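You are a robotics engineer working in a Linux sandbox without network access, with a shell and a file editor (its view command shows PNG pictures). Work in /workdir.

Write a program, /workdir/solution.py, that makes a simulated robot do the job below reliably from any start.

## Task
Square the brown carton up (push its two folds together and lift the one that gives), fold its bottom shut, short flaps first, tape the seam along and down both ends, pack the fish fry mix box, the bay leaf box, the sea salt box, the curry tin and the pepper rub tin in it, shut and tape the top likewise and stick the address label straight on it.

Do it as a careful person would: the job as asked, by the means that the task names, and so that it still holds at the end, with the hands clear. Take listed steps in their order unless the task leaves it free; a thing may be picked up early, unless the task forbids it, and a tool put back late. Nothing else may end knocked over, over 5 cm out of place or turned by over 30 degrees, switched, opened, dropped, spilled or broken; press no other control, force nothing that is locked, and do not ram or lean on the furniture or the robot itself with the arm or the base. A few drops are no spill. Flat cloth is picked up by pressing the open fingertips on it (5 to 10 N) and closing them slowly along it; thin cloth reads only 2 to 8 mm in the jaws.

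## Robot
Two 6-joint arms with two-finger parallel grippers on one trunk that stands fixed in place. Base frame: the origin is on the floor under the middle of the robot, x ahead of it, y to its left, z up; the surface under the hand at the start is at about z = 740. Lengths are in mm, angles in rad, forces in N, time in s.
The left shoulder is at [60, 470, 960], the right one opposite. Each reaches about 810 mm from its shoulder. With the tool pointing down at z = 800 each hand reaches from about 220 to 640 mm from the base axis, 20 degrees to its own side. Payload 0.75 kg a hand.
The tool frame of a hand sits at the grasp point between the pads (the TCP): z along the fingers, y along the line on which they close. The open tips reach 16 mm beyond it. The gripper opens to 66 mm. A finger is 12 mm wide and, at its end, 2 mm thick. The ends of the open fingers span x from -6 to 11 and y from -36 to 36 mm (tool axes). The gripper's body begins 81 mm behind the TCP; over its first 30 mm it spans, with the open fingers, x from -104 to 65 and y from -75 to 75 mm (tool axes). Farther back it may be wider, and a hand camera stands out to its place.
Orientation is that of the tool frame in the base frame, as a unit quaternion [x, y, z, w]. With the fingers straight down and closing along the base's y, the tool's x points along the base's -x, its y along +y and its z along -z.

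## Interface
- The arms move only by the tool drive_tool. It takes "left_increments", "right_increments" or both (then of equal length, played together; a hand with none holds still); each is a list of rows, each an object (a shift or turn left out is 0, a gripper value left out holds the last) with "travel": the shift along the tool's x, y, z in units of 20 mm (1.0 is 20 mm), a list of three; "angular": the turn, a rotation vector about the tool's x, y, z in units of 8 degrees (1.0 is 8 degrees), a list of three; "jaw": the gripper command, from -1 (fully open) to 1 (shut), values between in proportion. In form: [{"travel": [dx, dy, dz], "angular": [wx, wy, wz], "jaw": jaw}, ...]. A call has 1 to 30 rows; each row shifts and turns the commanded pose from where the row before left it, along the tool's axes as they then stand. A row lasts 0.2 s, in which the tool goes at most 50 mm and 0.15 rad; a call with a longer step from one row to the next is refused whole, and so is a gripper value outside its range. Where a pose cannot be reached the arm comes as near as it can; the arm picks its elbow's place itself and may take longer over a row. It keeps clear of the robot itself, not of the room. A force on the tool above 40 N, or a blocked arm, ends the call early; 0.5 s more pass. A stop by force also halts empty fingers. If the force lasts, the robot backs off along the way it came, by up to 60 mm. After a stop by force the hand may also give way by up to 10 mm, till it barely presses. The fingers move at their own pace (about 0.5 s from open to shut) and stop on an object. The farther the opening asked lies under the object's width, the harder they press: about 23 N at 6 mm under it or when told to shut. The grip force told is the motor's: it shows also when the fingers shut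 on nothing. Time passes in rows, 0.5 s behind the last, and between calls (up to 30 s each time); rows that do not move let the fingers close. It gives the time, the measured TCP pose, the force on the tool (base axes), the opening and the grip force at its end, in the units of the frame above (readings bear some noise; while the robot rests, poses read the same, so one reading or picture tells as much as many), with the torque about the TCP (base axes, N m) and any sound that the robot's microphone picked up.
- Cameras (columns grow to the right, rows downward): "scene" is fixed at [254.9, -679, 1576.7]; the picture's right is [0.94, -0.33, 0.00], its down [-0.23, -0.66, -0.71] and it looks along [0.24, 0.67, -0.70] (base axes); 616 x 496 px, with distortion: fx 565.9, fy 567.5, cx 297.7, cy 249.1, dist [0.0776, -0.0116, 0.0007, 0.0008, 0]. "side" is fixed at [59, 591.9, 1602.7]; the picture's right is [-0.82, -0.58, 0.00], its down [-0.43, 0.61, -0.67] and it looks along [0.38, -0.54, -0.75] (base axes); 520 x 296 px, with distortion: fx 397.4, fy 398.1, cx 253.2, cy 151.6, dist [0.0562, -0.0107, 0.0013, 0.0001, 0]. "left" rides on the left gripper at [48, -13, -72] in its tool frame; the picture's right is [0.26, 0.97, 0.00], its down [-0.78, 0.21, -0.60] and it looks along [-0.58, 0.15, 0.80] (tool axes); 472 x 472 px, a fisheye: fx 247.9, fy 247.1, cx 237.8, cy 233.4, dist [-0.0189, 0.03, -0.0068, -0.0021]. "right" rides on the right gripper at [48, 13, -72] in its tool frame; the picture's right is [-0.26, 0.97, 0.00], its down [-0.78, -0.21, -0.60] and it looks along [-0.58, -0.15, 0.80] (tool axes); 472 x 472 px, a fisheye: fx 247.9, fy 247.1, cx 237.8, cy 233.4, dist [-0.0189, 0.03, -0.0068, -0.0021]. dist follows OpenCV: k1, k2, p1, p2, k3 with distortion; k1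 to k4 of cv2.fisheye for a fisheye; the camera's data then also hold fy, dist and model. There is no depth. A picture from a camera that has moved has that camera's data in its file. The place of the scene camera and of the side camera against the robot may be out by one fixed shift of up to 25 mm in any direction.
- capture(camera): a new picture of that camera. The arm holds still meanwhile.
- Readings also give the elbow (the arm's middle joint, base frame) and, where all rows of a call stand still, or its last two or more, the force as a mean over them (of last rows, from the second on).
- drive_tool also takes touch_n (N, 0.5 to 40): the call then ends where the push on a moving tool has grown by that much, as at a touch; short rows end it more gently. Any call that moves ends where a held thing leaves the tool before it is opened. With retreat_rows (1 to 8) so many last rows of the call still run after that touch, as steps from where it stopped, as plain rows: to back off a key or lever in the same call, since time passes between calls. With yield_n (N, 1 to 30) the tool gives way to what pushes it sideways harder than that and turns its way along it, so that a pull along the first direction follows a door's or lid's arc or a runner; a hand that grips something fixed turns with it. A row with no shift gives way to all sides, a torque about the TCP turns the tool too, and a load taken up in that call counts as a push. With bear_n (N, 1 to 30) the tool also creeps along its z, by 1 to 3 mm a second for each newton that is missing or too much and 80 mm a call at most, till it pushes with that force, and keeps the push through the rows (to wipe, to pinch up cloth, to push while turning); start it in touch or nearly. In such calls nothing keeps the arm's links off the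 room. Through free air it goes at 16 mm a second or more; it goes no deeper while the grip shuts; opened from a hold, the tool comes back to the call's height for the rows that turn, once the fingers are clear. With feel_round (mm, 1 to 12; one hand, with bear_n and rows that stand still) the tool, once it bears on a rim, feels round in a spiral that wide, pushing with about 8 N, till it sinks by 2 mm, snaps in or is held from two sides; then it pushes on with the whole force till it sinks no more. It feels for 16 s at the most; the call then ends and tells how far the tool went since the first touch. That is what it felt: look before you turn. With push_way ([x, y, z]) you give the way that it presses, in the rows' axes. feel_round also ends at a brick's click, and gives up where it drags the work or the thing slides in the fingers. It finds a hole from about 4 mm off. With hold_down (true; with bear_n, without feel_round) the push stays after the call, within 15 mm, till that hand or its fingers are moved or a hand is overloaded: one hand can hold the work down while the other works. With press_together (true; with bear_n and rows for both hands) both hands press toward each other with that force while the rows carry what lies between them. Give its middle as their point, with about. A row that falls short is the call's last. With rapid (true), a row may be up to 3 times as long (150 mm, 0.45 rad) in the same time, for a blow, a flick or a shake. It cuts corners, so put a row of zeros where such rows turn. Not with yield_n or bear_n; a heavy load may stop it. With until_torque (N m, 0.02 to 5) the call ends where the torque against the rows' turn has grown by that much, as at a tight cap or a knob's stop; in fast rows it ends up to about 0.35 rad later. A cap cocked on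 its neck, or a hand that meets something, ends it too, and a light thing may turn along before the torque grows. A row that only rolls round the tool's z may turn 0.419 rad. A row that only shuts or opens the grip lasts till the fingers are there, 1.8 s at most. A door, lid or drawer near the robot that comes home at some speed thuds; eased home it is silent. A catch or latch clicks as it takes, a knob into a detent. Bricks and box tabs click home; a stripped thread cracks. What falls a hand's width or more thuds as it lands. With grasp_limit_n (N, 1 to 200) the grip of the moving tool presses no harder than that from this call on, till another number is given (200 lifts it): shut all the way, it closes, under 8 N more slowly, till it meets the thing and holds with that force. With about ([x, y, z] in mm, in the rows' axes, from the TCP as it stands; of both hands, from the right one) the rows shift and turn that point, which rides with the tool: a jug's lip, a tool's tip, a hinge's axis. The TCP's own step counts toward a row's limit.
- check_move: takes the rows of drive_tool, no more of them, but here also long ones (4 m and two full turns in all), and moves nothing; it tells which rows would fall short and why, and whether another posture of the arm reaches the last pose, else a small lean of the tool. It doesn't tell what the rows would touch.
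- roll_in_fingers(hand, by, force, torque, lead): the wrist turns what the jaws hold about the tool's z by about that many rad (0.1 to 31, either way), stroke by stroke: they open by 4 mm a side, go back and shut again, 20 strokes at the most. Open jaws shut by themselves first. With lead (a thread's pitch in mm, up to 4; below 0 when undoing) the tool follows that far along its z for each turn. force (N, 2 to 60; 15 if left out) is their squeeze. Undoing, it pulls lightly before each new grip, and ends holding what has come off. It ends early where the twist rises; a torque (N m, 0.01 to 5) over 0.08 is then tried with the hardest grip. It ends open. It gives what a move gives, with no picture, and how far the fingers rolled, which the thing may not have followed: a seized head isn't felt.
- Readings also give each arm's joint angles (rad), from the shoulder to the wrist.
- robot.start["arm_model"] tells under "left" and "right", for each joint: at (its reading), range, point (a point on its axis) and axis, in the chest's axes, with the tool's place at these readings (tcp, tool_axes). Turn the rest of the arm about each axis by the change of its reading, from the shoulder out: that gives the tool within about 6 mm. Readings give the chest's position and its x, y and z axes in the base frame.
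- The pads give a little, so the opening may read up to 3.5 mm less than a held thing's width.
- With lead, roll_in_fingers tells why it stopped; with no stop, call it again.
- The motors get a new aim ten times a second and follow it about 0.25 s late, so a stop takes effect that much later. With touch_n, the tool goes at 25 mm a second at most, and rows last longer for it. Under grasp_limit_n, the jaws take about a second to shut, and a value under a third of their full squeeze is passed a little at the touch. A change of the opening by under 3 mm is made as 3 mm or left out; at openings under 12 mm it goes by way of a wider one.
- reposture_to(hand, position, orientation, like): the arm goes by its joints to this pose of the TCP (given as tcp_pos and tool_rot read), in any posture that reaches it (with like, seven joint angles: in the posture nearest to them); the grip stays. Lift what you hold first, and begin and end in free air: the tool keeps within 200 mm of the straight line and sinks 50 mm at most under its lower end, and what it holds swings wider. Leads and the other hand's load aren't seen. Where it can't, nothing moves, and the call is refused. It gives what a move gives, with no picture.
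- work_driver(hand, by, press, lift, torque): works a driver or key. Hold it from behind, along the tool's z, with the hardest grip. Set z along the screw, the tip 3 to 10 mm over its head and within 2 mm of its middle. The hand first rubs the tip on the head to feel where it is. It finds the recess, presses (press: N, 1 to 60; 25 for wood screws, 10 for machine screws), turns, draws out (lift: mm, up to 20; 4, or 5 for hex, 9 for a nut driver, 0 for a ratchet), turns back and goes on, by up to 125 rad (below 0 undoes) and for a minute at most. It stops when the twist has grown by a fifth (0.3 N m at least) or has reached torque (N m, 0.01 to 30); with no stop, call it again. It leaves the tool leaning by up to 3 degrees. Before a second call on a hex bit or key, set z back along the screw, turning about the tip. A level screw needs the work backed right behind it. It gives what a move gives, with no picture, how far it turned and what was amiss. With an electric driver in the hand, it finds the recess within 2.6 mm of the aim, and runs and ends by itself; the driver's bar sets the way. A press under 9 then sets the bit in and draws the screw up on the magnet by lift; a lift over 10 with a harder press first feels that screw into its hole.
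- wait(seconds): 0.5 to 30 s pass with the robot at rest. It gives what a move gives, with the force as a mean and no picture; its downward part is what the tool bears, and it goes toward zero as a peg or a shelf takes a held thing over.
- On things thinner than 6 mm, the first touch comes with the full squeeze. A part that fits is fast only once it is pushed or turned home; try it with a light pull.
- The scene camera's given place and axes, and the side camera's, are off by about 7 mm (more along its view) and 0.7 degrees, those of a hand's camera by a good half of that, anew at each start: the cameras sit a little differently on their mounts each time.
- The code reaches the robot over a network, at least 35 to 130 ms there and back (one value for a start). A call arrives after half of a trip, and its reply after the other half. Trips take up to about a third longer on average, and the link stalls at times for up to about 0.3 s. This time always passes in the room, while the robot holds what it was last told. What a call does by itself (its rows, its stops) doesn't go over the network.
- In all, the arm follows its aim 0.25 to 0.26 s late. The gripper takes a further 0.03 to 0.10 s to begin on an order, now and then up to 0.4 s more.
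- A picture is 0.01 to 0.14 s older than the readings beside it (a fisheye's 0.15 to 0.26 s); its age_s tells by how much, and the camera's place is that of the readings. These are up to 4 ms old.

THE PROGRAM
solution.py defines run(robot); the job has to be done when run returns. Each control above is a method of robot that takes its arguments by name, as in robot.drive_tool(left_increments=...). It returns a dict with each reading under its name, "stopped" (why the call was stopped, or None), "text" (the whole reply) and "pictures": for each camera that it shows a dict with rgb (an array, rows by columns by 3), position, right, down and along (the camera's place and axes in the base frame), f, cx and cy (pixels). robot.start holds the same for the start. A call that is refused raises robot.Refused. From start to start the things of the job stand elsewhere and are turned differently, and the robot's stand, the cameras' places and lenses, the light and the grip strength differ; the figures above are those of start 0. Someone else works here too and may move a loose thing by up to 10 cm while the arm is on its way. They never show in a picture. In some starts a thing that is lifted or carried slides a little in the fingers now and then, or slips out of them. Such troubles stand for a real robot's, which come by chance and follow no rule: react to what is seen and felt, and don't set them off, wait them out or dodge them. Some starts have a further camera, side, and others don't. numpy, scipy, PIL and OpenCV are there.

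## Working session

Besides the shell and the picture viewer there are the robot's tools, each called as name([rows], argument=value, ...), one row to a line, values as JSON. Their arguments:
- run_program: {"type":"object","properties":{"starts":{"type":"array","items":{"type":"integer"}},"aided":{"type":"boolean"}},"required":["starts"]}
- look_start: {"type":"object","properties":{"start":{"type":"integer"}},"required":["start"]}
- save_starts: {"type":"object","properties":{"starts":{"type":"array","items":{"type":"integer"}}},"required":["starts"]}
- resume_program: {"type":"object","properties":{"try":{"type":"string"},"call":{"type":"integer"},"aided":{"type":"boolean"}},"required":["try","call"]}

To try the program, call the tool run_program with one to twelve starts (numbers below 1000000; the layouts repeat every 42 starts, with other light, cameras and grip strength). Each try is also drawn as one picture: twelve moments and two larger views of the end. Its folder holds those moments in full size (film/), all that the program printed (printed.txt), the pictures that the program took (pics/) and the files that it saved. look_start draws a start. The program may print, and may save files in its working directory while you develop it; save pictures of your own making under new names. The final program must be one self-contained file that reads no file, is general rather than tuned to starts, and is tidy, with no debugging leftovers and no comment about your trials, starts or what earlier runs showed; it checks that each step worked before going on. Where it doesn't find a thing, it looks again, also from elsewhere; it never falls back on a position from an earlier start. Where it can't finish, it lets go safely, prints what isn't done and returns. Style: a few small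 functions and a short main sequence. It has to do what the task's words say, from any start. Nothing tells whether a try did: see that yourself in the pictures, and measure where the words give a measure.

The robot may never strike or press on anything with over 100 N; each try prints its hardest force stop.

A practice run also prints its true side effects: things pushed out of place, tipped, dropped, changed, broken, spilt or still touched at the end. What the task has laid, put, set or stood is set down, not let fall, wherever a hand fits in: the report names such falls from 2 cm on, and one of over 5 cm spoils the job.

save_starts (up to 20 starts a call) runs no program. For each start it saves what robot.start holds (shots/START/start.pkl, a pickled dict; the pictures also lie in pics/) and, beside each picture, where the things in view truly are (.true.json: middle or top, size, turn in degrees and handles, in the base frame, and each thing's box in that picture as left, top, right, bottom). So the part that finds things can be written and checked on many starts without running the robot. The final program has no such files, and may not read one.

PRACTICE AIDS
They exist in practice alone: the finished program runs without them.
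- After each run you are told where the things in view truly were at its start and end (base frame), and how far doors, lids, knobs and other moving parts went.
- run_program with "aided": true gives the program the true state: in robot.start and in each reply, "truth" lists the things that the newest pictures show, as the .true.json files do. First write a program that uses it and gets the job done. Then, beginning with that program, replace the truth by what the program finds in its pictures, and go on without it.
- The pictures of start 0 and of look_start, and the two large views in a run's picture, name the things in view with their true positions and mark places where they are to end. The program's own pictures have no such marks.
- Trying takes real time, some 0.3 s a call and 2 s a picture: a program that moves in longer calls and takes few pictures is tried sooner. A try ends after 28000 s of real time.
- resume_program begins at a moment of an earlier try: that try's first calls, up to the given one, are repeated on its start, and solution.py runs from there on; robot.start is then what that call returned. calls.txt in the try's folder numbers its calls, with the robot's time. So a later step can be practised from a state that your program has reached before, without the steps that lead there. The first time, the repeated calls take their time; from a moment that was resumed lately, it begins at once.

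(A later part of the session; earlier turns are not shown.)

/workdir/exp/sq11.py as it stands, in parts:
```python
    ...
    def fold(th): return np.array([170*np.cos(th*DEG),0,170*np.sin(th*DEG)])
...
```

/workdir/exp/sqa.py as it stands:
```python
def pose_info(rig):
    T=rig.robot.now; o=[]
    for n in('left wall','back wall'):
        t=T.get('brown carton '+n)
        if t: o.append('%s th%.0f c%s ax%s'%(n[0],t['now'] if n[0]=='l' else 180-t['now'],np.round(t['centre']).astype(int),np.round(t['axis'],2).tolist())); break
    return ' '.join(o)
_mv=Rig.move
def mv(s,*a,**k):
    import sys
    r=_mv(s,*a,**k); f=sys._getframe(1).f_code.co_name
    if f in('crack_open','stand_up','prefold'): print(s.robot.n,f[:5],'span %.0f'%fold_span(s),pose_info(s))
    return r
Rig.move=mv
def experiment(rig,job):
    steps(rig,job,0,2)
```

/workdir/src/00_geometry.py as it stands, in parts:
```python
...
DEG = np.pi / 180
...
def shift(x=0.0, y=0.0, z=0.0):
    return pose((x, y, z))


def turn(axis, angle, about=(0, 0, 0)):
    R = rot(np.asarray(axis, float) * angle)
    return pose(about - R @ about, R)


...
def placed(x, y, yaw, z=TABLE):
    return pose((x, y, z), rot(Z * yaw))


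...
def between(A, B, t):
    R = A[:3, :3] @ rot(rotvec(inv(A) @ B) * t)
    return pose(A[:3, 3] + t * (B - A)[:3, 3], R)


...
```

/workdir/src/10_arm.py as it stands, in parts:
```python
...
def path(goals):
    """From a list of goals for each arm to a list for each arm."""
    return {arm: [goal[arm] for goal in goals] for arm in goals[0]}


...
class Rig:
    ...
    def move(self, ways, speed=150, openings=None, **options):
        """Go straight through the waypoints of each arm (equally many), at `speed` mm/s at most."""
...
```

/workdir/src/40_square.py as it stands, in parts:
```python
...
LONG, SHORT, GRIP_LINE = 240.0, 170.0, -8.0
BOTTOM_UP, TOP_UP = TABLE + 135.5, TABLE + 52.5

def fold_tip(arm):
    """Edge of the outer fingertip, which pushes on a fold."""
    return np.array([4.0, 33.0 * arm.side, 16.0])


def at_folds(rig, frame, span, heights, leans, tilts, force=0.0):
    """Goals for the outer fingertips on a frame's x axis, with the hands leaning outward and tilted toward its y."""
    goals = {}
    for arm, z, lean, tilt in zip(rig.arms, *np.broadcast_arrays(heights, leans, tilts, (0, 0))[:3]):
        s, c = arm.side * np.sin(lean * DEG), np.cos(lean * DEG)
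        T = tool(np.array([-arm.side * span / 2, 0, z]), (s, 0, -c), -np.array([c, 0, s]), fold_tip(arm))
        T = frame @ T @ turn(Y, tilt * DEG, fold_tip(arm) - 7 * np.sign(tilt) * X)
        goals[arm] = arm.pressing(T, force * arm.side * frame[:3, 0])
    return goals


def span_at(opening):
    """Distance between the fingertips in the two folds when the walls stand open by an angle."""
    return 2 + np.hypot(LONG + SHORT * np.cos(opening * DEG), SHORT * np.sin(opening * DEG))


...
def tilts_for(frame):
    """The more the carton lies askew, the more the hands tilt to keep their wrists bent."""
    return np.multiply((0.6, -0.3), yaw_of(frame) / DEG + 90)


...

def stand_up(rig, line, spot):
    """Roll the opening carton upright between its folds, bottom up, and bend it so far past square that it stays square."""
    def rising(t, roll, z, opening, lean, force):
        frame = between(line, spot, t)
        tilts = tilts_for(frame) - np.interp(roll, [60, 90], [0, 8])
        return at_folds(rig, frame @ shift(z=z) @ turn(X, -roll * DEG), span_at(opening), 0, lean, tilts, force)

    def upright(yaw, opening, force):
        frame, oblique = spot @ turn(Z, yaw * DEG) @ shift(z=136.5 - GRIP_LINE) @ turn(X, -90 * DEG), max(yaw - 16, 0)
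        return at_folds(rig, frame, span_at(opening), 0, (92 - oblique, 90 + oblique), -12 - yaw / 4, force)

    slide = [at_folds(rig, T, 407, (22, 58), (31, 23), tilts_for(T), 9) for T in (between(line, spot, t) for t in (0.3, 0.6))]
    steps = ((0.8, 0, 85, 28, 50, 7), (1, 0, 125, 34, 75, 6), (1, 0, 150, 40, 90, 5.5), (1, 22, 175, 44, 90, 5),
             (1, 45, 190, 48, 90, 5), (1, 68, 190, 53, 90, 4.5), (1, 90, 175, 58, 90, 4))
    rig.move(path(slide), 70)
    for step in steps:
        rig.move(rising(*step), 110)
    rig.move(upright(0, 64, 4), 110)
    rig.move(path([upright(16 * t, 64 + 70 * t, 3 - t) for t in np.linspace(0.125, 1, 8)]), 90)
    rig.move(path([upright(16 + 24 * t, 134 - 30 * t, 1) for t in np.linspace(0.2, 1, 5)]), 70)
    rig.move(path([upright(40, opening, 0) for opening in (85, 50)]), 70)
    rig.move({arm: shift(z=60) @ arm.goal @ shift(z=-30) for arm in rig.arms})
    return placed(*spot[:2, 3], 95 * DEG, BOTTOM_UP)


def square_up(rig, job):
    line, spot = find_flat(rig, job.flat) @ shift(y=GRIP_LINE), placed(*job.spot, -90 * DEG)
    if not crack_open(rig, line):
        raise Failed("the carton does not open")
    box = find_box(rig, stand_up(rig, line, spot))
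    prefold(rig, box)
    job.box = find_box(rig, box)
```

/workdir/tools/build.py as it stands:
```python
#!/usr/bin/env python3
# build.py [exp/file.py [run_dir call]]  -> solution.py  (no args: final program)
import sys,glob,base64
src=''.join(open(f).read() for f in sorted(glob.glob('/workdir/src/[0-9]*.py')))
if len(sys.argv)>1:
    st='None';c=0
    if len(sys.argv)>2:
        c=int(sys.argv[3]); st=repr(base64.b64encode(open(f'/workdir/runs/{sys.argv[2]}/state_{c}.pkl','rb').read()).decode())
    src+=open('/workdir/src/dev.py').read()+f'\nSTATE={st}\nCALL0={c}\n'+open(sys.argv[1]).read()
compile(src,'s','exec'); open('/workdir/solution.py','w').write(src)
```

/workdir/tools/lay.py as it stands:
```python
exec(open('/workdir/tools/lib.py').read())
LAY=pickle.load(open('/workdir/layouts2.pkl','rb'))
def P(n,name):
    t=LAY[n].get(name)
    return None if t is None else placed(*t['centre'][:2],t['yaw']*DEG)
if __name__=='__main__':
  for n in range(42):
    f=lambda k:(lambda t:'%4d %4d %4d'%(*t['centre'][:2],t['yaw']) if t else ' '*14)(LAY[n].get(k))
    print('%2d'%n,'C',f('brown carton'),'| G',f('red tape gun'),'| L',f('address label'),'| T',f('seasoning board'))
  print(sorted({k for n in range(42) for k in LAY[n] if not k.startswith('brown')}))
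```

run_program(starts=[54,68,71,77,80], aided=true)

```text
start 54: the program ran to its end; ended at 128 s after 88 calls; force stops 0; side effects: parcel gun was pushed out of place; parcel is still touched; parcel left is still touched; parcel left bottom is still touched; parcel back top is still touched; parcel right top is still touched; picture: runs/080_start54/film.png
truly, at the start (base frame, mm): brown carton middle [295.0, 97.0, 742.0], turned -66.0 degrees; fish fry mix box middle [358.0, 442.0, 772.0], turned 98.0 degrees; brown carton inside top [255.0, 79.0, 828.0], turned -66.0 degrees; bay leaf box middle [462.0, 401.0, 767.0], turned 98.0 degrees; sea salt box middle [547.0, 512.0, 769.0], turned 98.0 degrees; curry tin middle [453.0, 506.0, 772.0], turned 95.0 degrees; pepper rub tin middle [557.0, 408.0, 772.0], turned 95.0 degrees; address label middle [603.0, -293.0, 815.0], turned -76.0 degrees; brown carton left wall middle [281.0, 129.0, 749.0], turned to 2.0 degrees (shut 90.0, open 0.0); brown carton front bottom flap middle [210.0, 59.0, 742.0], turned to 0.0 degrees (shut 90.0, open 0.0); brown carton left bottom flap middle [199.0, 93.0, 749.0], turned to 0.0 degrees (shut 90.0, open 0.0); brown carton back wall middle [365.0, -57.0, 752.0], turned to 178.0 degrees (shut 90.0, open 0.0); brown carton front top flap middle [381.0, 136.0, 742.0], turned to 0.0 degrees (shut 90.0, open 0.0); brown carton left top flap middle [363.0, 166.0, 749.0], turned to 0.0 degrees (shut 90.0, open 0.0); brown carton back bottom flap middle [279.0, -96.0, 752.0], turned to 0.0 degrees (shut 90.0, open 0.0); brown carton right wall middle [379.0, -90.0, 745.0], turned to 2.0 degrees (shut 90.0, open 0.0)
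truly, at the end (base frame, mm): brown carton middle [266.0, 64.0, 966.0], turned 168.0 degrees; fish fry mix box middle [358.0, 442.0, 772.0], turned 98.0 degrees; brown carton inside top [186.0, 82.0, 1019.0], turned 168.0 degrees; bay leaf box middle [462.0, 401.0, 767.0], turned 98.0 degrees; sea salt box middle [547.0, 512.0, 769.0], turned 98.0 degrees; curry tin middle [453.0, 506.0, 772.0], turned 95.0 degrees; pepper rub tin middle [557.0, 408.0, 772.0], turned 95.0 degrees; address label middle [603.0, -293.0, 815.0], turned -76.0 degrees; brown carton left bottom flap middle [229.0, 120.0, 1089.0], turned to -2.2 degrees (shut 90.0, open 0.0); brown carton left wall middle [245.0, 34.0, 1065.0], turned to 56.7 degrees (shut 90.0, open 0.0); brown carton front bottom flap middle [251.0, 154.0, 987.0], turned to -3.9 degrees (shut 90.0, open 0.0); brown carton left top flap middle [261.0, -51.0, 1044.0], turned to -1.2 degrees (shut 90.0, open 0.0); brown carton front top flap middle [282.0, -26.0, 943.0], turned to 1.0 degrees (shut 90.0, open 0.0); brown carton back bottom flap middle [78.0, 123.0, 983.0], turned to 0.0 degrees (shut 90.0, open 0.0); brown carton back wall middle [95.0, 33.0, 960.0], turned to 123.3 degrees (shut 90.0, open 0.0); brown carton back top flap middle [109.0, -57.0, 939.0], turned to -5.8 degrees (shut 90.0, open 0.0)
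truly, parts that move: brown carton left wall turns from 90 (shut) to 0 (open) degrees: 2 at the start, 2 to 132.4 on the way, 56.7 at the end; brown carton front bottom flap turns from 90 (shut) to 0 (open) degrees: 0 at the start, -3.9 to 0 on the way, -3.9 at the end; brown carton left bottom flap turns from 90 (shut) to 0 (open) degrees: 0 at the start, -16.3 to 1 on the way, -2.2 at the end; brown carton back wall turns from 90 (shut) to 0 (open) degrees: 178 at the start, 47.6 to 178 on the way, 123.3 at the end; brown carton front top flap turns from 90 (shut) to 0 (open) degrees: 0 at the start, 0 to 8.9 on the way, 1 at the end; brown carton left top flap turns from 90 (shut) to 0 (open) degrees: 0 at the start, -5.5 to 0 on the way, -1.2 at the end; brown carton back bottom flap turns from 90 (shut) to 0 (open) degrees: 0 at the start, 0 to 0 on the way, 0 at the end; brown carton right wall turns from 90 (shut) to 0 (open) degrees: 2 at the start, 2 to 132.4 on the way, 56.7 at the end

start 68: the program ran to its end; ended at 144 s after 97 calls; force stops 0; side effects: parcel gun was pushed out of place; picture: runs/080_start68/film.png
truly, at the start (base frame, mm): brown carton middle [478.0, 3.0, 742.0], turned -118.0 degrees; fish fry mix box middle [435.0, 438.0, 772.0], turned -6.0 degrees; brown carton inside top [439.0, 24.0, 828.0], turned -118.0 degrees; bay leaf box middle [369.0, 347.0, 767.0], turned -6.0 degrees; sea salt box middle [455.0, 237.0, 769.0], turned -6.0 degrees; curry tin middle [472.0, 330.0, 772.0], turned -9.0 degrees; pepper rub tin middle [351.0, 254.0, 772.0], turned -9.0 degrees; address label middle [690.0, -449.0, 815.0], turned -96.0 degrees; brown carton back bottom flap middle [315.0, -103.0, 752.0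], turned to 0.0 degrees (shut 90.0, open 0.0); brown carton front bottom flap middle [396.0, 47.0, 742.0], turned to 0.0 degrees (shut 90.0, open 0.0); brown carton back wall middle [398.0, -147.0, 752.0], turned to 178.0 degrees (shut 90.0, open 0.0); brown carton right bottom flap middle [302.0, -136.0, 745.0], turned to -0.0 degrees (shut 90.0, open 0.0); brown carton left bottom flap middle [416.0, 76.0, 749.0], turned to 0.0 degrees (shut 90.0, open 0.0); brown carton right wall middle [381.0, -178.0, 745.0], turned to 2.0 degrees (shut 90.0, open 0.0); brown carton left wall middle [495.0, 33.0, 749.0], turned to 2.0 degrees (shut 90.0, open 0.0); brown carton back top flap middle [481.0, -192.0, 752.0], turned to 0.0 degrees (shut 90.0, open 0.0)
truly, at the end (base frame, mm): brown carton middle [326.0, -102.0, 876.0], turned -87.0 degrees; fish fry mix box middle [435.0, 438.0, 772.0], turned -6.0 degrees; brown carton inside top [413.0, -97.0, 921.0], turned -87.0 degrees; bay leaf box middle [369.0, 347.0, 767.0], turned -6.0 degrees; sea salt box middle [455.0, 237.0, 769.0], turned -6.0 degrees; curry tin middle [472.0, 330.0, 772.0], turned -9.0 degrees; pepper rub tin middle [351.0, 254.0, 772.0], turned -9.0 degrees; address label middle [690.0, -449.0, 815.0], turned -96.0 degrees; brown carton left bottom flap middle [407.0, -2.0, 958.0], turned to 36.6 degrees (shut 90.0, open 0.0); brown carton right bottom flap middle [419.0, -193.0, 957.0], turned to 39.0 degrees (shut 90.0, open 0.0); brown carton front bottom flap middle [326.0, -102.0, 970.0], turned to 0.0 degrees (shut 90.0, open 0.0); brown carton left wall middle [406.0, 24.0, 876.0], turned to 89.0 degrees (shut 90.0, open 0.0); brown carton right wall middle [420.0, -220.0, 876.0], turned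 to 89.0 degrees (shut 90.0, open 0.0); brown carton back bottom flap middle [500.0, -94.0, 970.0], turned to 0.0 degrees (shut 90.0, open 0.0); brown carton left top flap middle [406.0, 24.0, 787.0], turned to 0.0 degrees (shut 90.0, open 0.0); brown carton right top flap middle [420.0, -220.0, 787.0], turned to -0.0 degrees (shut 90.0, open 0.0)
truly, parts that move: brown carton back bottom flap turns from 90 (shut) to 0 (open) degrees: 0 at the start, 0 to 0 on the way, 0 at the end; brown carton front bottom flap turns from 90 (shut) to 0 (open) degrees: 0 at the start, 0 to 0 on the way, 0 at the end; brown carton back wall turns from 90 (shut) to 0 (open) degrees: 178 at the start, 47.5 to 178 on the way, 91 at the end; brown carton right bottom flap turns from 90 (shut) to 0 (open) degrees: -0 at the start, -0 to 39 on the way, 39 at the end; brown carton left bottom flap turns from 90 (shut) to 0 (open) degrees: 0 at the start, 0 to 36.6 on the way, 36.6 at the end; brown carton right wall turns from 90 (shut) to 0 (open) degrees: 2 at the start, 2 to 132.5 on the way, 89 at the end; brown carton left wall turns from 90 (shut) to 0 (open) degrees: 2 at the start, 2 to 132.5 on the way, 89 at the end; brown carton back top flap turns from 90 (shut) to 0 (open) degrees: 0 at the start, 0 to 0.3 on the way, 0.3 at the end

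start 71: the program ran to its end; ended at 126 s after 89 calls; force stops 0; side effects: parcel gun was pushed out of place; parcel is still touched; parcel left is still touched; parcel left bottom is still touched; parcel back top is still touched; parcel right top is still touched; picture: runs/080_start71/film.png
truly, at the start (base frame, mm): brown carton middle [409.0, -17.0, 742.0], turned -92.0 degrees; fish fry mix box middle [386.0, 238.0, 772.0], turned 113.0 degrees; brown carton inside top [364.0, -16.0, 828.0], turned -92.0 degrees; bay leaf box middle [497.0, 226.0, 767.0], turned 113.0 degrees; sea salt box middle [551.0, 356.0, 769.0], turned 113.0 degrees; curry tin middle [461.0, 325.0, 772.0], turned 110.0 degrees; pepper rub tin middle [587.0, 257.0, 772.0], turned 110.0 degrees; address label middle [653.0, -472.0, 815.0], turned -76.0 degrees; brown carton front bottom flap middle [315.0, -14.0, 742.0], turned to 0.0 degrees (shut 90.0, open 0.0); brown carton back bottom flap middle [310.0, -184.0, 752.0], turned to 0.0 degrees (shut 90.0, open 0.0); brown carton left bottom flap middle [320.0, 21.0, 749.0], turned to 0.0 degrees (shut 90.0, open 0.0); brown carton back wall middle [404.0, -187.0, 752.0], turned to 178.0 degrees (shut 90.0, open 0.0); brown carton left wall middle [410.0, 18.0, 749.0], turned to 2.0 degrees (shut 90.0, open 0.0); seasoning board middle [475.0, 271.0, 746.0], turned 110.0 degrees; brown carton front top flap middle [502.0, -20.0, 742.0], turned to 0.0 degrees (shut 90.0, open 0.0); brown carton back top flap middle [497.0, -190.0, 752.0], turned to 0.0 degrees (shut 90.0, open 0.0)
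truly, at the end (base frame, mm): brown carton middle [317.0, 60.0, 971.0], turned 171.0 degrees; fish fry mix box middle [386.0, 238.0, 772.0], turned 113.0 degrees; brown carton inside top [235.0, 79.0, 1019.0], turned 171.0 degrees; bay leaf box middle [497.0, 226.0, 767.0], turned 113.0 degrees; sea salt box middle [551.0, 356.0, 769.0], turned 113.0 degrees; curry tin middle [461.0, 325.0, 772.0], turned 110.0 degrees; pepper rub tin middle [587.0, 257.0, 772.0], turned 110.0 degrees; address label middle [653.0, -472.0, 815.0], turned -76.0 degrees; brown carton left bottom flap middle [272.0, 120.0, 1090.0], turned to -0.2 degrees (shut 90.0, open 0.0); brown carton left wall middle [290.0, 33.0, 1072.0], turned to 58.3 degrees (shut 90.0, open 0.0); brown carton front bottom flap middle [300.0, 150.0, 989.0], turned to -1.5 degrees (shut 90.0, open 0.0); brown carton left top flap middle [308.0, -53.0, 1055.0], turned to -1.2 degrees (shut 90.0, open 0.0); brown carton front top flap middle [335.0, -31.0, 953.0], turned to 1.3 degrees (shut 90.0, open 0.0); brown carton back bottom flap middle [129.0, 117.0, 978.0], turned to 0.0 degrees (shut 90.0, open 0.0); brown carton back wall middle [148.0, 27.0, 960.0], turned to 121.7 degrees (shut 90.0, open 0.0); brown carton back top flap middle [164.0, -64.0, 942.0], turned to -2.9 degrees (shut 90.0, open 0.0)
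truly, parts that move: brown carton front bottom flap turns from 90 (shut) to 0 (open) degrees: 0 at the start, -1.5 to 0 on the way, -1.5 at the end; brown carton back bottom flap turns from 90 (shut) to 0 (open) degrees: 0 at the start, 0 to 0 on the way, 0 at the end; brown carton left bottom flap turns from 90 (shut) to 0 (open) degrees: 0 at the start, -12.2 to 0.1 on the way, -0.2 at the end; brown carton back wall turns from 90 (shut) to 0 (open) degrees: 178 at the start, 48.5 to 178 on the way, 121.7 at the end; brown carton left wall turns from 90 (shut) to 0 (open) degrees: 2 at the start, 2 to 131.5 on the way, 58.3 at the end; brown carton front top flap turns from 90 (shut) to 0 (open) degrees: 0 at the start, 0 to 10.5 on the way, 1.3 at the end; brown carton back top flap turns from 90 (shut) to 0 (open) degrees: 0 at the start, -2.9 to 0 on the way, -2.9 at the end; brown carton left top flap turns from 90 (shut) to 0 (open) degrees: 0 at the start, -5.4 to 0 on the way, -1.2 at the end

start 77: the program ran to its end; ended at 125 s after 87 calls; force stops 0; side effects: parcel gun was pushed out of place; parcel is still touched; parcel left is still touched; parcel left bottom is still touched; parcel back top is still touched; parcel right top is still touched; picture: runs/080_start77/film.png
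truly, at the start (base frame, mm): brown carton middle [462.0, -91.0, 742.0], turned -98.0 degrees; fish fry mix box middle [448.0, 285.0, 772.0], turned 79.0 degrees; brown carton inside top [418.0, -85.0, 828.0], turned -98.0 degrees; bay leaf box middle [533.0, 212.0, 767.0], turned 79.0 degrees; sea salt box middle [650.0, 290.0, 769.0], turned 79.0 degrees; curry tin middle [558.0, 314.0, 772.0], turned 76.0 degrees; pepper rub tin middle [625.0, 188.0, 772.0], turned 76.0 degrees; address label middle [756.0, -441.0, 815.0], turned -92.0 degrees; brown carton front bottom flap middle [369.0, -78.0, 742.0], turned to 0.0 degrees (shut 90.0, open 0.0); brown carton left bottom flap middle [377.0, -44.0, 749.0], turned to 0.0 degrees (shut 90.0, open 0.0); brown carton back bottom flap middle [345.0, -246.0, 752.0], turned to 0.0 degrees (shut 90.0, open 0.0); brown carton right bottom flap middle [344.0, -282.0, 745.0], turned to -0.0 degrees (shut 90.0, open 0.0); brown carton left wall middle [467.0, -56.0, 749.0], turned to 2.0 degrees (shut 90.0, open 0.0); brown carton back wall middle [438.0, -259.0, 752.0], turned to 178.0 degrees (shut 90.0, open 0.0); brown carton right wall middle [433.0, -294.0, 745.0], turned to 2.0 degrees (shut 90.0, open 0.0); brown carton left top flap middle [556.0, -69.0, 749.0], turned to 0.0 degrees (shut 90.0, open 0.0)
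truly, at the end (base frame, mm): brown carton middle [322.0, 65.0, 971.0], turned 172.0 degrees; fish fry mix box middle [448.0, 285.0, 772.0], turned 79.0 degrees; brown carton inside top [239.0, 85.0, 1018.0], turned 172.0 degrees; bay leaf box middle [533.0, 212.0, 767.0], turned 79.0 degrees; sea salt box middle [650.0, 290.0, 769.0], turned 79.0 degrees; curry tin middle [558.0, 314.0, 772.0], turned 76.0 degrees; pepper rub tin middle [625.0, 188.0, 772.0], turned 76.0 degrees; address label middle [756.0, -441.0, 815.0], turned -92.0 degrees; brown carton left bottom flap middle [277.0, 127.0, 1089.0], turned to 0.1 degrees (shut 90.0, open 0.0); brown carton left wall middle [294.0, 40.0, 1072.0], turned to 58.2 degrees (shut 90.0, open 0.0); brown carton front bottom flap middle [305.0, 156.0, 988.0], turned to -1.3 degrees (shut 90.0, open 0.0); brown carton left top flap middle [312.0, -46.0, 1056.0], turned to -0.5 degrees (shut 90.0, open 0.0); brown carton front top flap middle [340.0, -26.0, 955.0], turned to 1.1 degrees (shut 90.0, open 0.0); brown carton back bottom flap middle [134.0, 123.0, 976.0], turned to 0.0 degrees (shut 90.0, open 0.0); brown carton back wall middle [153.0, 33.0, 959.0], turned to 121.8 degrees (shut 90.0, open 0.0); brown carton back top flap middle [170.0, -58.0, 943.0], turned to -2.6 degrees (shut 90.0, open 0.0)
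truly, parts that move: brown carton front bottom flap turns from 90 (shut) to 0 (open) degrees: 0 at the start, -1.3 to 0 on the way, -1.3 at the end; brown carton left bottom flap turns from 90 (shut) to 0 (open) degrees: 0 at the start, -11.5 to 0.6 on the way, 0.1 at the end; brown carton back bottom flap turns from 90 (shut) to 0 (open) degrees: 0 at the start, 0 to 0 on the way, 0 at the end; brown carton right bottom flap turns from 90 (shut) to 0 (open) degrees: -0 at the start, -0 to -0 on the way, -0 at the end; brown carton left wall turns from 90 (shut) to 0 (open) degrees: 2 at the start, 2 to 130.5 on the way, 58.2 at the end; brown carton back wall turns from 90 (shut) to 0 (open) degrees: 178 at the start, 49.5 to 178 on the way, 121.8 at the end; brown carton right wall turns from 90 (shut) to 0 (open) degrees: 2 at the start, 2 to 130.5 on the way, 130.5 at the end; brown carton left top flap turns from 90 (shut) to 0 (open) degrees: 0 at the start, -0.6 to 0 on the way, -0.5 at the end

start 80: the program ran to its end; ended at 129 s after 91 calls; force stops 0; side effects: parcel gun was pushed out of place; parcel is still touched; parcel left is still touched; parcel left bottom is still touched; parcel back top is still touched; parcel right top is still touched; picture: runs/080_start80/film.png
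truly, at the start (base frame, mm): brown carton middle [345.0, 5.0, 742.0], turned -90.0 degrees; fish fry mix box middle [421.0, 430.0, 772.0], turned -20.0 degrees; brown carton inside top [300.0, 5.0, 828.0], turned -90.0 degrees; bay leaf box middle [335.0, 358.0, 767.0], turned -20.0 degrees; sea salt box middle [392.0, 230.0, 769.0], turned -20.0 degrees; curry tin middle [431.0, 317.0, 772.0], turned -23.0 degrees; pepper rub tin middle [296.0, 272.0, 772.0], turned -23.0 degrees; address label middle [589.0, -380.0, 815.0], turned -90.0 degrees; seasoning board middle [383.0, 343.0, 746.0], turned -23.0 degrees; brown carton left wall middle [345.0, 40.0, 749.0], turned to 2.0 degrees (shut 90.0, open 0.0); brown carton back wall middle [345.0, -165.0, 752.0], turned to 178.0 degrees (shut 90.0, open 0.0); brown carton front top flap middle [439.0, 5.0, 742.0], turned to 0.0 degrees (shut 90.0, open 0.0); brown carton front bottom flap middle [251.0, 5.0, 742.0], turned to 0.0 degrees (shut 90.0, open 0.0); brown carton left top flap middle [435.0, 40.0, 749.0], turned to 0.0 degrees (shut 90.0, open 0.0); brown carton left bottom flap middle [255.0, 40.0, 749.0], turned to 0.0 degrees (shut 90.0, open 0.0); brown carton back top flap middle [439.0, -165.0, 752.0], turned to 0.0 degrees (shut 90.0, open 0.0)
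truly, at the end (base frame, mm): brown carton middle [314.0, 61.0, 969.0], turned 169.0 degrees; fish fry mix box middle [421.0, 430.0, 772.0], turned -20.0 degrees; brown carton inside top [233.0, 81.0, 1019.0], turned 169.0 degrees; bay leaf box middle [335.0, 358.0, 767.0], turned -20.0 degrees; sea salt box middle [392.0, 230.0, 769.0], turned -20.0 degrees; curry tin middle [431.0, 317.0, 772.0], turned -23.0 degrees; pepper rub tin middle [296.0, 272.0, 772.0], turned -23.0 degrees; address label middle [589.0, -380.0, 815.0], turned -90.0 degrees; brown carton left bottom flap middle [273.0, 119.0, 1091.0], turned to -4.0 degrees (shut 90.0, open 0.0); brown carton left wall middle [289.0, 34.0, 1069.0], turned to 57.8 degrees (shut 90.0, open 0.0); brown carton front bottom flap middle [300.0, 151.0, 988.0], turned to -2.8 degrees (shut 90.0, open 0.0); brown carton left top flap middle [305.0, -53.0, 1051.0], turned to -1.2 degrees (shut 90.0, open 0.0); brown carton front top flap middle [329.0, -30.0, 950.0], turned to 3.3 degrees (shut 90.0, open 0.0); brown carton back bottom flap middle [127.0, 121.0, 980.0], turned to 0.0 degrees (shut 90.0, open 0.0); brown carton back wall middle [144.0, 31.0, 960.0], turned to 122.2 degrees (shut 90.0, open 0.0); brown carton back top flap middle [158.0, -60.0, 941.0], turned to -4.4 degrees (shut 90.0, open 0.0)
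truly, parts that move: brown carton left wall turns from 90 (shut) to 0 (open) degrees: 2 at the start, 2 to 130.2 on the way, 57.8 at the end; brown carton back wall turns from 90 (shut) to 0 (open) degrees: 178 at the start, 49.8 to 178 on the way, 122.2 at the end; brown carton front top flap turns from 90 (shut) to 0 (open) degrees: 0 at the start, 0 to 12.2 on the way, 3.3 at the end; brown carton front bottom flap turns from 90 (shut) to 0 (open) degrees: 0 at the start, -2.8 to 0 on the way, -2.8 at the end; brown carton left top flap turns from 90 (shut) to 0 (open) degrees: 0 at the start, -8.7 to 0 on the way, -1.2 at the end; brown carton left bottom flap turns from 90 (shut) to 0 (open) degrees: 0 at the start, -17.5 to 0 on the way, -4 at the end; brown carton back top flap turns from 90 (shut) to 0 (open) degrees: 0 at the start, -4.4 to 0.8 on the way, -4.4 at the end; brown carton right wall turns from 90 (shut) to 0 (open) degrees: 2 at the start, 2 to 130.2 on the way, 130.2 at the end
```

```bash
cd /workdir; for s in 54 68 71; do echo == $s; grep -v CHECK runs/080_start$s/out.txt | cut -c1-120| tail -22; done; grep -h "creases\|offset" runs/080*/out.txt
```

```text
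== 54
74 stand span 384 l th42 c[370  18 902] ax[-1.0, -0.02, 0.06]
75 stand span 375 l th50 c[370  16 933] ax[-1.0, 0.0, 0.02]
76 stand span 377 l th49 c[397  16 931] ax[-0.88, 0.04, 0.47]
77 stand span 372 l th54 c[420  12 914] ax[-0.57, 0.12, 0.81]
78 stand span 366 l th56 c[415  12 892] ax[-0.18, 0.14, 0.97]
79 stand span 358 l th60 c[419  10 888] ax[-0.14, 0.1, 0.98]
80 stand span 348 l th66 c[426   8 877] ax[-0.04, 0.02, 1.0]
81 stand span 185 l th132 c[459   2 876] ax[0.0, 0.0, 1.0]
82 stand span 243 l th86 c[374 -56 885] ax[-0.16, 0.11, 0.98]
83 stand span 366 l th60 c[311 -34 891] ax[-0.44, 0.26, 0.86]
84 stand span 427 l th63 c[299   0 941] ax[-0.43, 0.21, 0.88]
88 box (365 -100 95)->(171 95 168) C None None None BTF=-6 FBF=-4 FTF=1 LBF=-2 LTF=-1 LW=57
88 FAILED C None None None BTF=-6 FBF=-4 FTF=1 LBF=-2 LTF=-1 LW=57
   line 1107, in experiment
   line 1083, in steps
   line 618, in square_up
   line 673, in prefold
   line 266, in swing
   line 183, in as_read
<run_path>.Failed: the right arm cannot reach [ 344.   59. 1020.]

min slack {'calibrateR': (0.14, 0)}
== 68
   creases [ 2.9 10.2]
66 crack span 429 l th2 c[496  35 749] ax[-0.88, 0.47, 0.0]
71 crack span 407 l th2 c[494  34 750] ax[-0.88, 0.47, 0.0]
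72 crack span 407 l th8 c[493  31 759] ax[-0.88, 0.47, 0.0]
73 crack span 402 l th19 c[496  36 780] ax[-0.88, 0.47, 0.0]
74 stand span 400 l th22 c[451  31 784] ax[-0.98, 0.2, 0.0]
75 stand span 381 l th42 c[430  21 859] ax[-1.0, 0.08, -0.01]
76 stand span 378 l th44 c[416  15 900] ax[-1.0, 0.0, 0.03]
77 stand span 373 l th48 c[418  13 935] ax[-1.0, 0.0, 0.04]
78 stand span 374 l th48 c[441  13 933] ax[-0.89, 0.03, 0.46]
79 stand span 367 l th54 c[462   9 919] ax[-0.53, 0.08, 0.84]
80 stand span 363 l th57 c[459   8 905] ax[-0.16, 0.08, 0.98]
81 stand span 359 l th59 c[456   8 879] ax[0.07, 0.08, 0.99]
82 stand span 348 l th65 c[465   8 876] ax[0.0, 0.0, 1.0]
83 stand span 181 l th132 c[468   8 876] ax[0.0, 0.0, 1.0]
84 stand span 258 l th105 c[415  24 876] ax[0.0, 0.0, 1.0]
85 stand span 376 l th90 c[405  24 876] ax[0.0, 0.0, 1.0]
86 stand span 428 l th90 c[405  24 876] ax[0.0, 0.0, 1.0]
90 box (415 -100 95)->(412 -97 93) C [325.0, -102.8, 876.0] -87.0 90 LW=90
92 prefo span 258 l th89 c[407  26 876] ax[0.0, 0.0, 1.0]
97 box (412 -97 93)->(414 -96 93) C [327.0, -99.8, 876.0] -87.0 90 LBF=37 LW=89 RBF=39
min slack {}
== 71
75 stand span 376 l th47 c[418  12 912] ax[-1.0, -0.01, 0.01]
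76 stand span 371 l th51 c[418  11 938] ax[-1.0, -0.01, 0.02]
77 stand span 371 l th52 c[444  11 937] ax[-0.9, 0.02, 0.43]
78 stand span 367 l th55 c[464   8 924] ax[-0.62, 0.08, 0.78]
79 stand span 362 l th58 c[462   7 896] ax[-0.17, 0.11, 0.98]
80 stand span 356 l th60 c[462   7 882] ax[-0.01, 0.08, 1.0]
81 stand span 343 l th68 c[468   2 876] ax[0.0, 0.01, 1.0]
82 stand span 187 l th132 c[501   0 876] ax[-0.01, 0.01, 1.0]
83 stand span 246 l th102 c[444 -26 880] ax[-0.05, 0.04, 1.0]
84 stand span 368 l th71 c[366 -29 892] ax[-0.37, 0.22, 0.9]
85 stand span 427 l th77 c[349   2 937] ax[-0.36, 0.17, 0.92]
89 box (415 -100 95)->(227 88 170) C [321.7, 57.0, 971.0] 171.0 63 BTF=-3 FBF=-2 FTF=1 LTF=-1 LW=58
89 FAILED C [321.7, 57.0, 971.0] 171.0 63 BTF=-3 FBF=-2 FTF=1 LTF=-1 LW=58
   line 1107, in experiment
   line 1083, in steps
   line 618, in square_up
   line 673, in prefold
   line 266, in swing
   line 183, in as_read
<run_path>.Failed: the right arm cannot reach [ 401.   59. 1020.]

min slack {'calibrateL': (0.11, 26)}
offset [-0.3 -1.5  0. ] yaw -0.1
   creases [3.6 9.6]
offset [1.  2.2 0. ] yaw 0.1
   creases [ 2.9 10.2]
offset [ 4.7 -3.   0. ] yaw -0.6
   creases [1.8 9. ]
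offset [-3.4 -7.4  0. ] yaw -0.8
   creases [3.5 9.9]
offset [ 5.2 -0.5  0. ] yaw -0.2
   creases [4.8 8. ]
```

```bash
cd /workdir; python3 - <<'E'
p='/workdir/src/40_square.py'; s=open(p).read()
a=s.index('def stand_up'); b=s.index('def square_up')
s=s[:a]+'''def stand_up(rig, line, spot):
    """Roll the opening carton upright between its folds, bottom up, and bend it so far past square that it stays square."""
    def rising(t, roll, z, opening, lean, force):
        frame = between(line, spot, t)
        tilts = tilts_for(frame) - np.interp(roll, [60, 90], [0, 8])
        return at_folds(rig, frame @ shift(z=z) @ turn(X, -roll * DEG), span_at(opening), 0, lean, tilts, force)

    def upright(yaw, z, opening, force):
        frame = spot @ turn(Z, yaw * DEG) @ shift(z=z - GRIP_LINE) @ turn(X, -90 * DEG)
        leans = np.interp(opening, [70, 125], [90 - 0.4 * yaw, 95]), 90 + 0.6 * yaw
        return at_folds(rig, frame, span_at(opening), 0, leans, -10 - 0.3 * yaw, force)

    slide = [at_folds(rig, T, 407, (22, 58), (31, 23), tilts_for(T), 9) for T in (between(line, spot, t) for t in (0.3, 0.6))]
    steps = ((0.8, 0, 85, 28, 50, 7), (1, 0, 125, 34, 75, 6), (1, 0, 150, 40, 90, 5.5), (1, 22, 175, 44, 90, 5),
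             (1, 45, 190, 48, 90, 5), (1, 68, 190, 53, 90, 4.5), (1, 90, 175, 58, 90, 4))
    rig.move(path(slide), 70)
    rig.move(path([rising(*step) for step in steps]), 110)
    rig.move(path([upright(40 * t, 165 - 20 * t, 60 + 12 * t, 4) for t in np.linspace(0.2, 1, 5)]), 100)
    rig.move(path([upright(40, 137, opening, 2.5) for opening in np.linspace(78, 132, 7)]), 90)
    rig.move(path([upright(40, 137, opening, 0) for opening in (120, 105, 90, 75, 60)]), 80)
    rig.move({arm: shift(z=60) @ arm.goal @ shift(z=-30) for arm in rig.arms})
    return placed(*spot[:2, 3], 95 * DEG, BOTTOM_UP)


'''+s[b:]
open(p,'w').write(s)
E
python3 tools/dry.py
```

```text
time 278
stand_up:89L 2 {12: '0.05 +4', 3: '0.07 +4'} keep-out 0 {}
stand_up:90L 41 {0: '-0.50 -4', 1: '-0.50 -4', 2: '-0.50 -4', 3: '-0.50 +4'} keep-out 1 {12: 11}
stand_up:91L 41 {0: '-0.50 -4', 1: '-0.50 -4', 2: '-0.50 -4', 3: '-0.50 -4'} keep-out 1 {12: 9}
stand_up:92L 2 {12: '0.09 +4', 3: '0.11 +4'} keep-out 0 {}
near feel_table:50L {(29, 'season'): 4, (3, 'pepper'): 7, (40, 'season'): 7}
near stand_up:90R {(14, 'addres'): 10, (30, 'addres'): 10, (33, 'addres'): 10}
```

```bash
cd /workdir; python3 - <<'E'
p='/workdir/src/40_square.py'; s=open(p).read()
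s=s.replace('''def fold_tip(arm):
    """Edge of the outer fingertip, which pushes on a fold."""
    return np.array([4.0, 33.0 * arm.side, 16.0])''','''def fold_tip(arm, jaws=66):
    """Edge of the outer fingertip, which pushes on a fold."""
    return np.array([4.0, jaws / 2 * arm.side, 16.0])''')
s=s.replace("tilts, force=0.0):","tilts, force=0.0, jaws=66):")
s=s.replace("""-np.array([c, 0, s]), fold_tip(arm))
        T = frame @ T @ turn(Y, tilt * DEG, fold_tip(arm) - 7""","""-np.array([c, 0, s]), fold_tip(arm, jaws))
        T = frame @ T @ turn(Y, tilt * DEG, fold_tip(arm, jaws) - 7""")
s=s.replace("""        leans = np.interp(opening, [70, 125], [90 - 0.4 * yaw, 95]), 90 + 0.6 * yaw
        return at_folds(rig, frame, span_at(opening), 0, leans, -10 - 0.3 * yaw, force)""","""        return at_folds(rig, frame, span_at(opening), 0, (90 - 0.55 * yaw, 90 + 0.55 * yaw), -10 - 0.3 * yaw, force, 14)""")
s=s.replace("np.linspace(0.2, 1, 5)]), 100)","np.linspace(0, 1, 6)]), 100, {arm: 14 for arm in rig.arms})")
open(p,'w').write(s)
E
python3 tools/dry.py; python3 tools/build.py exp/sqa.py runs 2>/dev/null; grep -h "CHECKPOINT 1" runs/080*/out.txt; python3 tools/build.py exp/sqa.py
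```

```text
time 278
stand_up:90L 0 {} keep-out 2 {12: 4, 3: 8}
near feel_table:50L {(29, 'season'): 4, (3, 'pepper'): 7, (40, 'season'): 7}
near stand_up:89R {(38, 'addres'): 10}
== CHECKPOINT 1 making room call 51 t 70.6
== CHECKPOINT 1 making room call 53 t 72.0
== CHECKPOINT 1 making room call 54 t 72.0
== CHECKPOINT 1 making room call 50 t 69.7
== CHECKPOINT 1 making room call 54 t 73.9
```

```bash
cd /workdir; sed -i 's/-10 - 0.3 \* yaw, force, 14/-12 - 0.35 * yaw, force, 14/' src/40_square.py; sed -i 's/steps(rig,job,0,2)/trace_taping(); steps(rig,job,0,99)/' exp/sqa.py; python3 tools/dry.py 12 3 35 8 21; python3 tools/build.py exp/sqa.py
```

```text
time 281
near feel_table:50L {(3, 'pepper'): 7}
```

run_program(starts=[54,71,77], aided=true)

```text
start 54: the program ran to its end; ended at 158 s after 93 calls; force stops 1, the hardest at 45 N; side effects: parcel gun was pushed out of place; parcel left bottom is still touched; parcel right bottom is still touched; parcel front bottom is still touched; picture: runs/081_start54/film.png
truly, at the start (base frame, mm): brown carton middle [295.0, 97.0, 742.0], turned -66.0 degrees; fish fry mix box middle [358.0, 442.0, 772.0], turned 98.0 degrees; brown carton inside top [255.0, 79.0, 828.0], turned -66.0 degrees; bay leaf box middle [462.0, 401.0, 767.0], turned 98.0 degrees; sea salt box middle [547.0, 512.0, 769.0], turned 98.0 degrees; curry tin middle [453.0, 506.0, 772.0], turned 95.0 degrees; pepper rub tin middle [557.0, 408.0, 772.0], turned 95.0 degrees; address label middle [603.0, -293.0, 815.0], turned -76.0 degrees; brown carton left wall middle [281.0, 129.0, 749.0], turned to 2.0 degrees (shut 90.0, open 0.0); brown carton front bottom flap middle [210.0, 59.0, 742.0], turned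 to 0.0 degrees (shut 90.0, open 0.0); brown carton left bottom flap middle [199.0, 93.0, 749.0], turned to 0.0 degrees (shut 90.0, open 0.0); brown carton back wall middle [365.0, -57.0, 752.0], turned to 178.0 degrees (shut 90.0, open 0.0); brown carton front top flap middle [381.0, 136.0, 742.0], turned to 0.0 degrees (shut 90.0, open 0.0); brown carton left top flap middle [363.0, 166.0, 749.0], turned to 0.0 degrees (shut 90.0, open 0.0); brown carton back bottom flap middle [279.0, -96.0, 752.0], turned to 0.0 degrees (shut 90.0, open 0.0); brown carton right wall middle [379.0, -90.0, 745.0], turned to 2.0 degrees (shut 90.0, open 0.0)
truly, at the end (base frame, mm): brown carton middle [310.0, -108.0, 876.0], turned -85.0 degrees; fish fry mix box middle [358.0, 442.0, 772.0], turned 98.0 degrees; brown carton inside top [397.0, -99.0, 920.0], turned -85.0 degrees; bay leaf box middle [462.0, 401.0, 767.0], turned 98.0 degrees; sea salt box middle [547.0, 512.0, 769.0], turned 98.0 degrees; curry tin middle [453.0, 506.0, 772.0], turned 95.0 degrees; pepper rub tin middle [557.0, 408.0, 772.0], turned 95.0 degrees; address label middle [603.0, -293.0, 815.0], turned -76.0 degrees; brown carton left bottom flap middle [390.0, -19.0, 924.0], turned to 87.9 degrees (shut 90.0, open 0.0); brown carton right bottom flap middle [403.0, -176.0, 924.0], turned to 88.0 degrees (shut 90.0, open 0.0); brown carton left wall middle [385.0, 24.0, 876.0], turned to 91.2 degrees (shut 90.0, open 0.0); brown carton right wall middle [408.0, -219.0, 876.0], turned to 91.2 degrees (shut 90.0, open 0.0); brown carton back bottom flap middle [484.0, -87.0, 969.0], turned to -1.2 degrees (shut 90.0, open 0.0); brown carton back wall middle [482.0, -87.0, 875.0], turned to 88.8 degrees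 (shut 90.0, open 0.0); brown carton front bottom flap middle [339.0, -105.0, 959.0], turned to 41.4 degrees (shut 90.0, open 0.0); brown carton left top flap middle [384.0, 23.0, 786.0], turned to 0.9 degrees (shut 90.0, open 0.0)
truly, parts that move: brown carton left wall turns from 90 (shut) to 0 (open) degrees: 2 at the start, 2 to 135 on the way, 91.2 at the end; brown carton front bottom flap turns from 90 (shut) to 0 (open) degrees: 0 at the start, 0 to 52.8 on the way, 41.4 at the end; brown carton left bottom flap turns from 90 (shut) to 0 (open) degrees: 0 at the start, -6.2 to 89.4 on the way, 87.9 at the end; brown carton back wall turns from 90 (shut) to 0 (open) degrees: 178 at the start, 45 to 178 on the way, 88.8 at the end; brown carton front top flap turns from 90 (shut) to 0 (open) degrees: 0 at the start, 0 to 0 on the way, 0 at the end; brown carton left top flap turns from 90 (shut) to 0 (open) degrees: 0 at the start, -2.4 to 0.9 on the way, 0.9 at the end; brown carton back bottom flap turns from 90 (shut) to 0 (open) degrees: 0 at the start, -1.3 to 0 on the way, -1.2 at the end; brown carton right wall turns from 90 (shut) to 0 (open) degrees: 2 at the start, 2 to 135 on the way, 91.2 at the end

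start 71: the program ran to its end; ended at 365 s after 214 calls; force stops 0; side effects: none; picture: runs/081_start71/film.png
truly, at the start (base frame, mm): brown carton middle [409.0, -17.0, 742.0], turned -92.0 degrees; fish fry mix box middle [386.0, 238.0, 772.0], turned 113.0 degrees; brown carton inside top [364.0, -16.0, 828.0], turned -92.0 degrees; bay leaf box middle [497.0, 226.0, 767.0], turned 113.0 degrees; sea salt box middle [551.0, 356.0, 769.0], turned 113.0 degrees; curry tin middle [461.0, 325.0, 772.0], turned 110.0 degrees; pepper rub tin middle [587.0, 257.0, 772.0], turned 110.0 degrees; address label middle [653.0, -472.0, 815.0], turned -76.0 degrees; brown carton front bottom flap middle [315.0, -14.0, 742.0], turned to 0.0 degrees (shut 90.0, open 0.0); brown carton back bottom flap middle [310.0, -184.0, 752.0], turned to 0.0 degrees (shut 90.0, open 0.0); brown carton left bottom flap middle [320.0, 21.0, 749.0], turned to 0.0 degrees (shut 90.0, open 0.0); brown carton back wall middle [404.0, -187.0, 752.0], turned to 178.0 degrees (shut 90.0, open 0.0); brown carton left wall middle [410.0, 18.0, 749.0], turned to 2.0 degrees (shut 90.0, open 0.0); seasoning board middle [475.0, 271.0, 746.0], turned 110.0 degrees; brown carton front top flap middle [502.0, -20.0, 742.0], turned to 0.0 degrees (shut 90.0, open 0.0); brown carton back top flap middle [497.0, -190.0, 752.0], turned to 0.0 degrees (shut 90.0, open 0.0)
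truly, at the end (base frame, mm): brown carton middle [503.0, -20.0, 792.0], turned -79.0 degrees; fish fry mix box middle [386.0, 238.0, 772.0], turned 113.0 degrees; brown carton inside top [418.0, -36.0, 748.0], turned -79.0 degrees; bay leaf box middle [497.0, 226.0, 767.0], turned 113.0 degrees; sea salt box middle [551.0, 356.0, 769.0], turned 113.0 degrees; curry tin middle [461.0, 325.0, 772.0], turned 110.0 degrees; pepper rub tin middle [587.0, 257.0, 772.0], turned 110.0 degrees; address label middle [653.0, -472.0, 815.0], turned -76.0 degrees; brown carton left top flap middle [395.0, 84.0, 882.0], turned to 0.1 degrees (shut 90.0, open 0.0); red tape gun middle [423.0, -418.0, 769.0], turned 5.0 degrees; brown carton left wall middle [395.0, 85.0, 792.0], turned to 90.5 degrees (shut 90.0, open 0.0); brown carton back top flap middle [333.0, -50.0, 886.0], turned to 0.2 degrees (shut 90.0, open 0.0); brown carton front top flap middle [503.0, -20.0, 886.0], turned to -0.0 degrees (shut 90.0, open 0.0); brown carton left bottom flap middle [403.0, 42.0, 746.0], turned to 89.8 degrees (shut 90.0, open 0.0); brown carton back wall middle [332.0, -50.0, 792.0], turned to 89.5 degrees (shut 90.0, open 0.0); brown carton right top flap middle [441.0, -156.0, 882.0], turned to -0.8 degrees (shut 90.0, open 0.0)
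truly, parts that move: brown carton front bottom flap turns from 90 (shut) to 0 (open) degrees: 0 at the start, 0 to 90.3 on the way, 90.1 at the end; brown carton back bottom flap turns from 90 (shut) to 0 (open) degrees: 0 at the start, -1.9 to 90.3 on the way, 90.1 at the end; brown carton left bottom flap turns from 90 (shut) to 0 (open) degrees: 0 at the start, 0 to 90.6 on the way, 89.8 at the end; brown carton back wall turns from 90 (shut) to 0 (open) degrees: 178 at the start, 45 to 178 on the way, 89.5 at the end; brown carton left wall turns from 90 (shut) to 0 (open) degrees: 2 at the start, 2 to 135 on the way, 90.5 at the end; brown carton front top flap turns from 90 (shut) to 0 (open) degrees: 0 at the start, -4.8 to 0.2 on the way, -0 at the end; brown carton back top flap turns from 90 (shut) to 0 (open) degrees: 0 at the start, -0.2 to 1.4 on the way, 0.2 at the end; brown carton left top flap turns from 90 (shut) to 0 (open) degrees: 0 at the start, 0 to 0.2 on the way, 0.1 at the end

start 77: the program ran to its end; ended at 278 s after 166 calls; force stops 0; side effects: parcel back bottom is still touched; parcel gun is still touched; picture: runs/081_start77/film.png
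truly, at the start (base frame, mm): brown carton middle [462.0, -91.0, 742.0], turned -98.0 degrees; fish fry mix box middle [448.0, 285.0, 772.0], turned 79.0 degrees; brown carton inside top [418.0, -85.0, 828.0], turned -98.0 degrees; bay leaf box middle [533.0, 212.0, 767.0], turned 79.0 degrees; sea salt box middle [650.0, 290.0, 769.0], turned 79.0 degrees; curry tin middle [558.0, 314.0, 772.0], turned 76.0 degrees; pepper rub tin middle [625.0, 188.0, 772.0], turned 76.0 degrees; address label middle [756.0, -441.0, 815.0], turned -92.0 degrees; brown carton front bottom flap middle [369.0, -78.0, 742.0], turned to 0.0 degrees (shut 90.0, open 0.0); brown carton left bottom flap middle [377.0, -44.0, 749.0], turned to 0.0 degrees (shut 90.0, open 0.0); brown carton back bottom flap middle [345.0, -246.0, 752.0], turned to 0.0 degrees (shut 90.0, open 0.0); brown carton right bottom flap middle [344.0, -282.0, 745.0], turned to -0.0 degrees (shut 90.0, open 0.0); brown carton left wall middle [467.0, -56.0, 749.0], turned to 2.0 degrees (shut 90.0, open 0.0); brown carton back wall middle [438.0, -259.0, 752.0], turned to 178.0 degrees (shut 90.0, open 0.0); brown carton right wall middle [433.0, -294.0, 745.0], turned to 2.0 degrees (shut 90.0, open 0.0); brown carton left top flap middle [556.0, -69.0, 749.0], turned to 0.0 degrees (shut 90.0, open 0.0)
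truly, at the end (base frame, mm): brown carton middle [363.0, -141.0, 876.0], turned -45.0 degrees; fish fry mix box middle [448.0, 285.0, 772.0], turned 79.0 degrees; brown carton inside top [425.0, -80.0, 921.0], turned -45.0 degrees; bay leaf box middle [533.0, 212.0, 767.0], turned 79.0 degrees; sea salt box middle [650.0, 290.0, 769.0], turned 79.0 degrees; curry tin middle [558.0, 314.0, 772.0], turned 76.0 degrees; pepper rub tin middle [625.0, 188.0, 772.0], turned 76.0 degrees; address label middle [756.0, -441.0, 815.0], turned -92.0 degrees; brown carton back bottom flap middle [455.0, -48.0, 927.0], turned to 90.3 degrees (shut 90.0, open 0.0); red tape gun middle [303.0, 50.0, 1066.0], turned -49.0 degrees; brown carton back wall middle [485.0, -18.0, 876.0], turned to 89.3 degrees (shut 90.0, open 0.0); brown carton left bottom flap middle [370.0, -23.0, 923.0], turned to 90.0 degrees (shut 90.0, open 0.0); brown carton front bottom flap middle [394.0, -111.0, 927.0], turned to 90.2 degrees (shut 90.0, open 0.0); brown carton right bottom flap middle [479.0, -136.0, 923.0], turned to 90.0 degrees (shut 90.0, open 0.0); brown carton left wall middle [339.0, 7.0, 876.0], turned to 90.7 degrees (shut 90.0, open 0.0); brown carton back top flap middle [485.0, -18.0, 783.0], turned to 0.2 degrees (shut 90.0, open 0.0)
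truly, parts that move: brown carton front bottom flap turns from 90 (shut) to 0 (open) degrees: 0 at the start, 0 to 90.3 on the way, 90.2 at the end; brown carton left bottom flap turns from 90 (shut) to 0 (open) degrees: 0 at the start, -0.2 to 90.2 on the way, 90 at the end; brown carton back bottom flap turns from 90 (shut) to 0 (open) degrees: 0 at the start, -1.3 to 90.3 on the way, 90.3 at the end; brown carton right bottom flap turns from 90 (shut) to 0 (open) degrees: -0 at the start, -0 to 91 on the way, 90 at the end; brown carton left wall turns from 90 (shut) to 0 (open) degrees: 2 at the start, 2 to 123.1 on the way, 90.7 at the end; brown carton back wall turns from 90 (shut) to 0 (open) degrees: 178 at the start, 57 to 178 on the way, 89.3 at the end; brown carton right wall turns from 90 (shut) to 0 (open) degrees: 2 at the start, 2 to 123 on the way, 90.8 at the end; brown carton left top flap turns from 90 (shut) to 0 (open) degrees: 0 at the start, 0 to 0.4 on the way, 0.3 at the end
```

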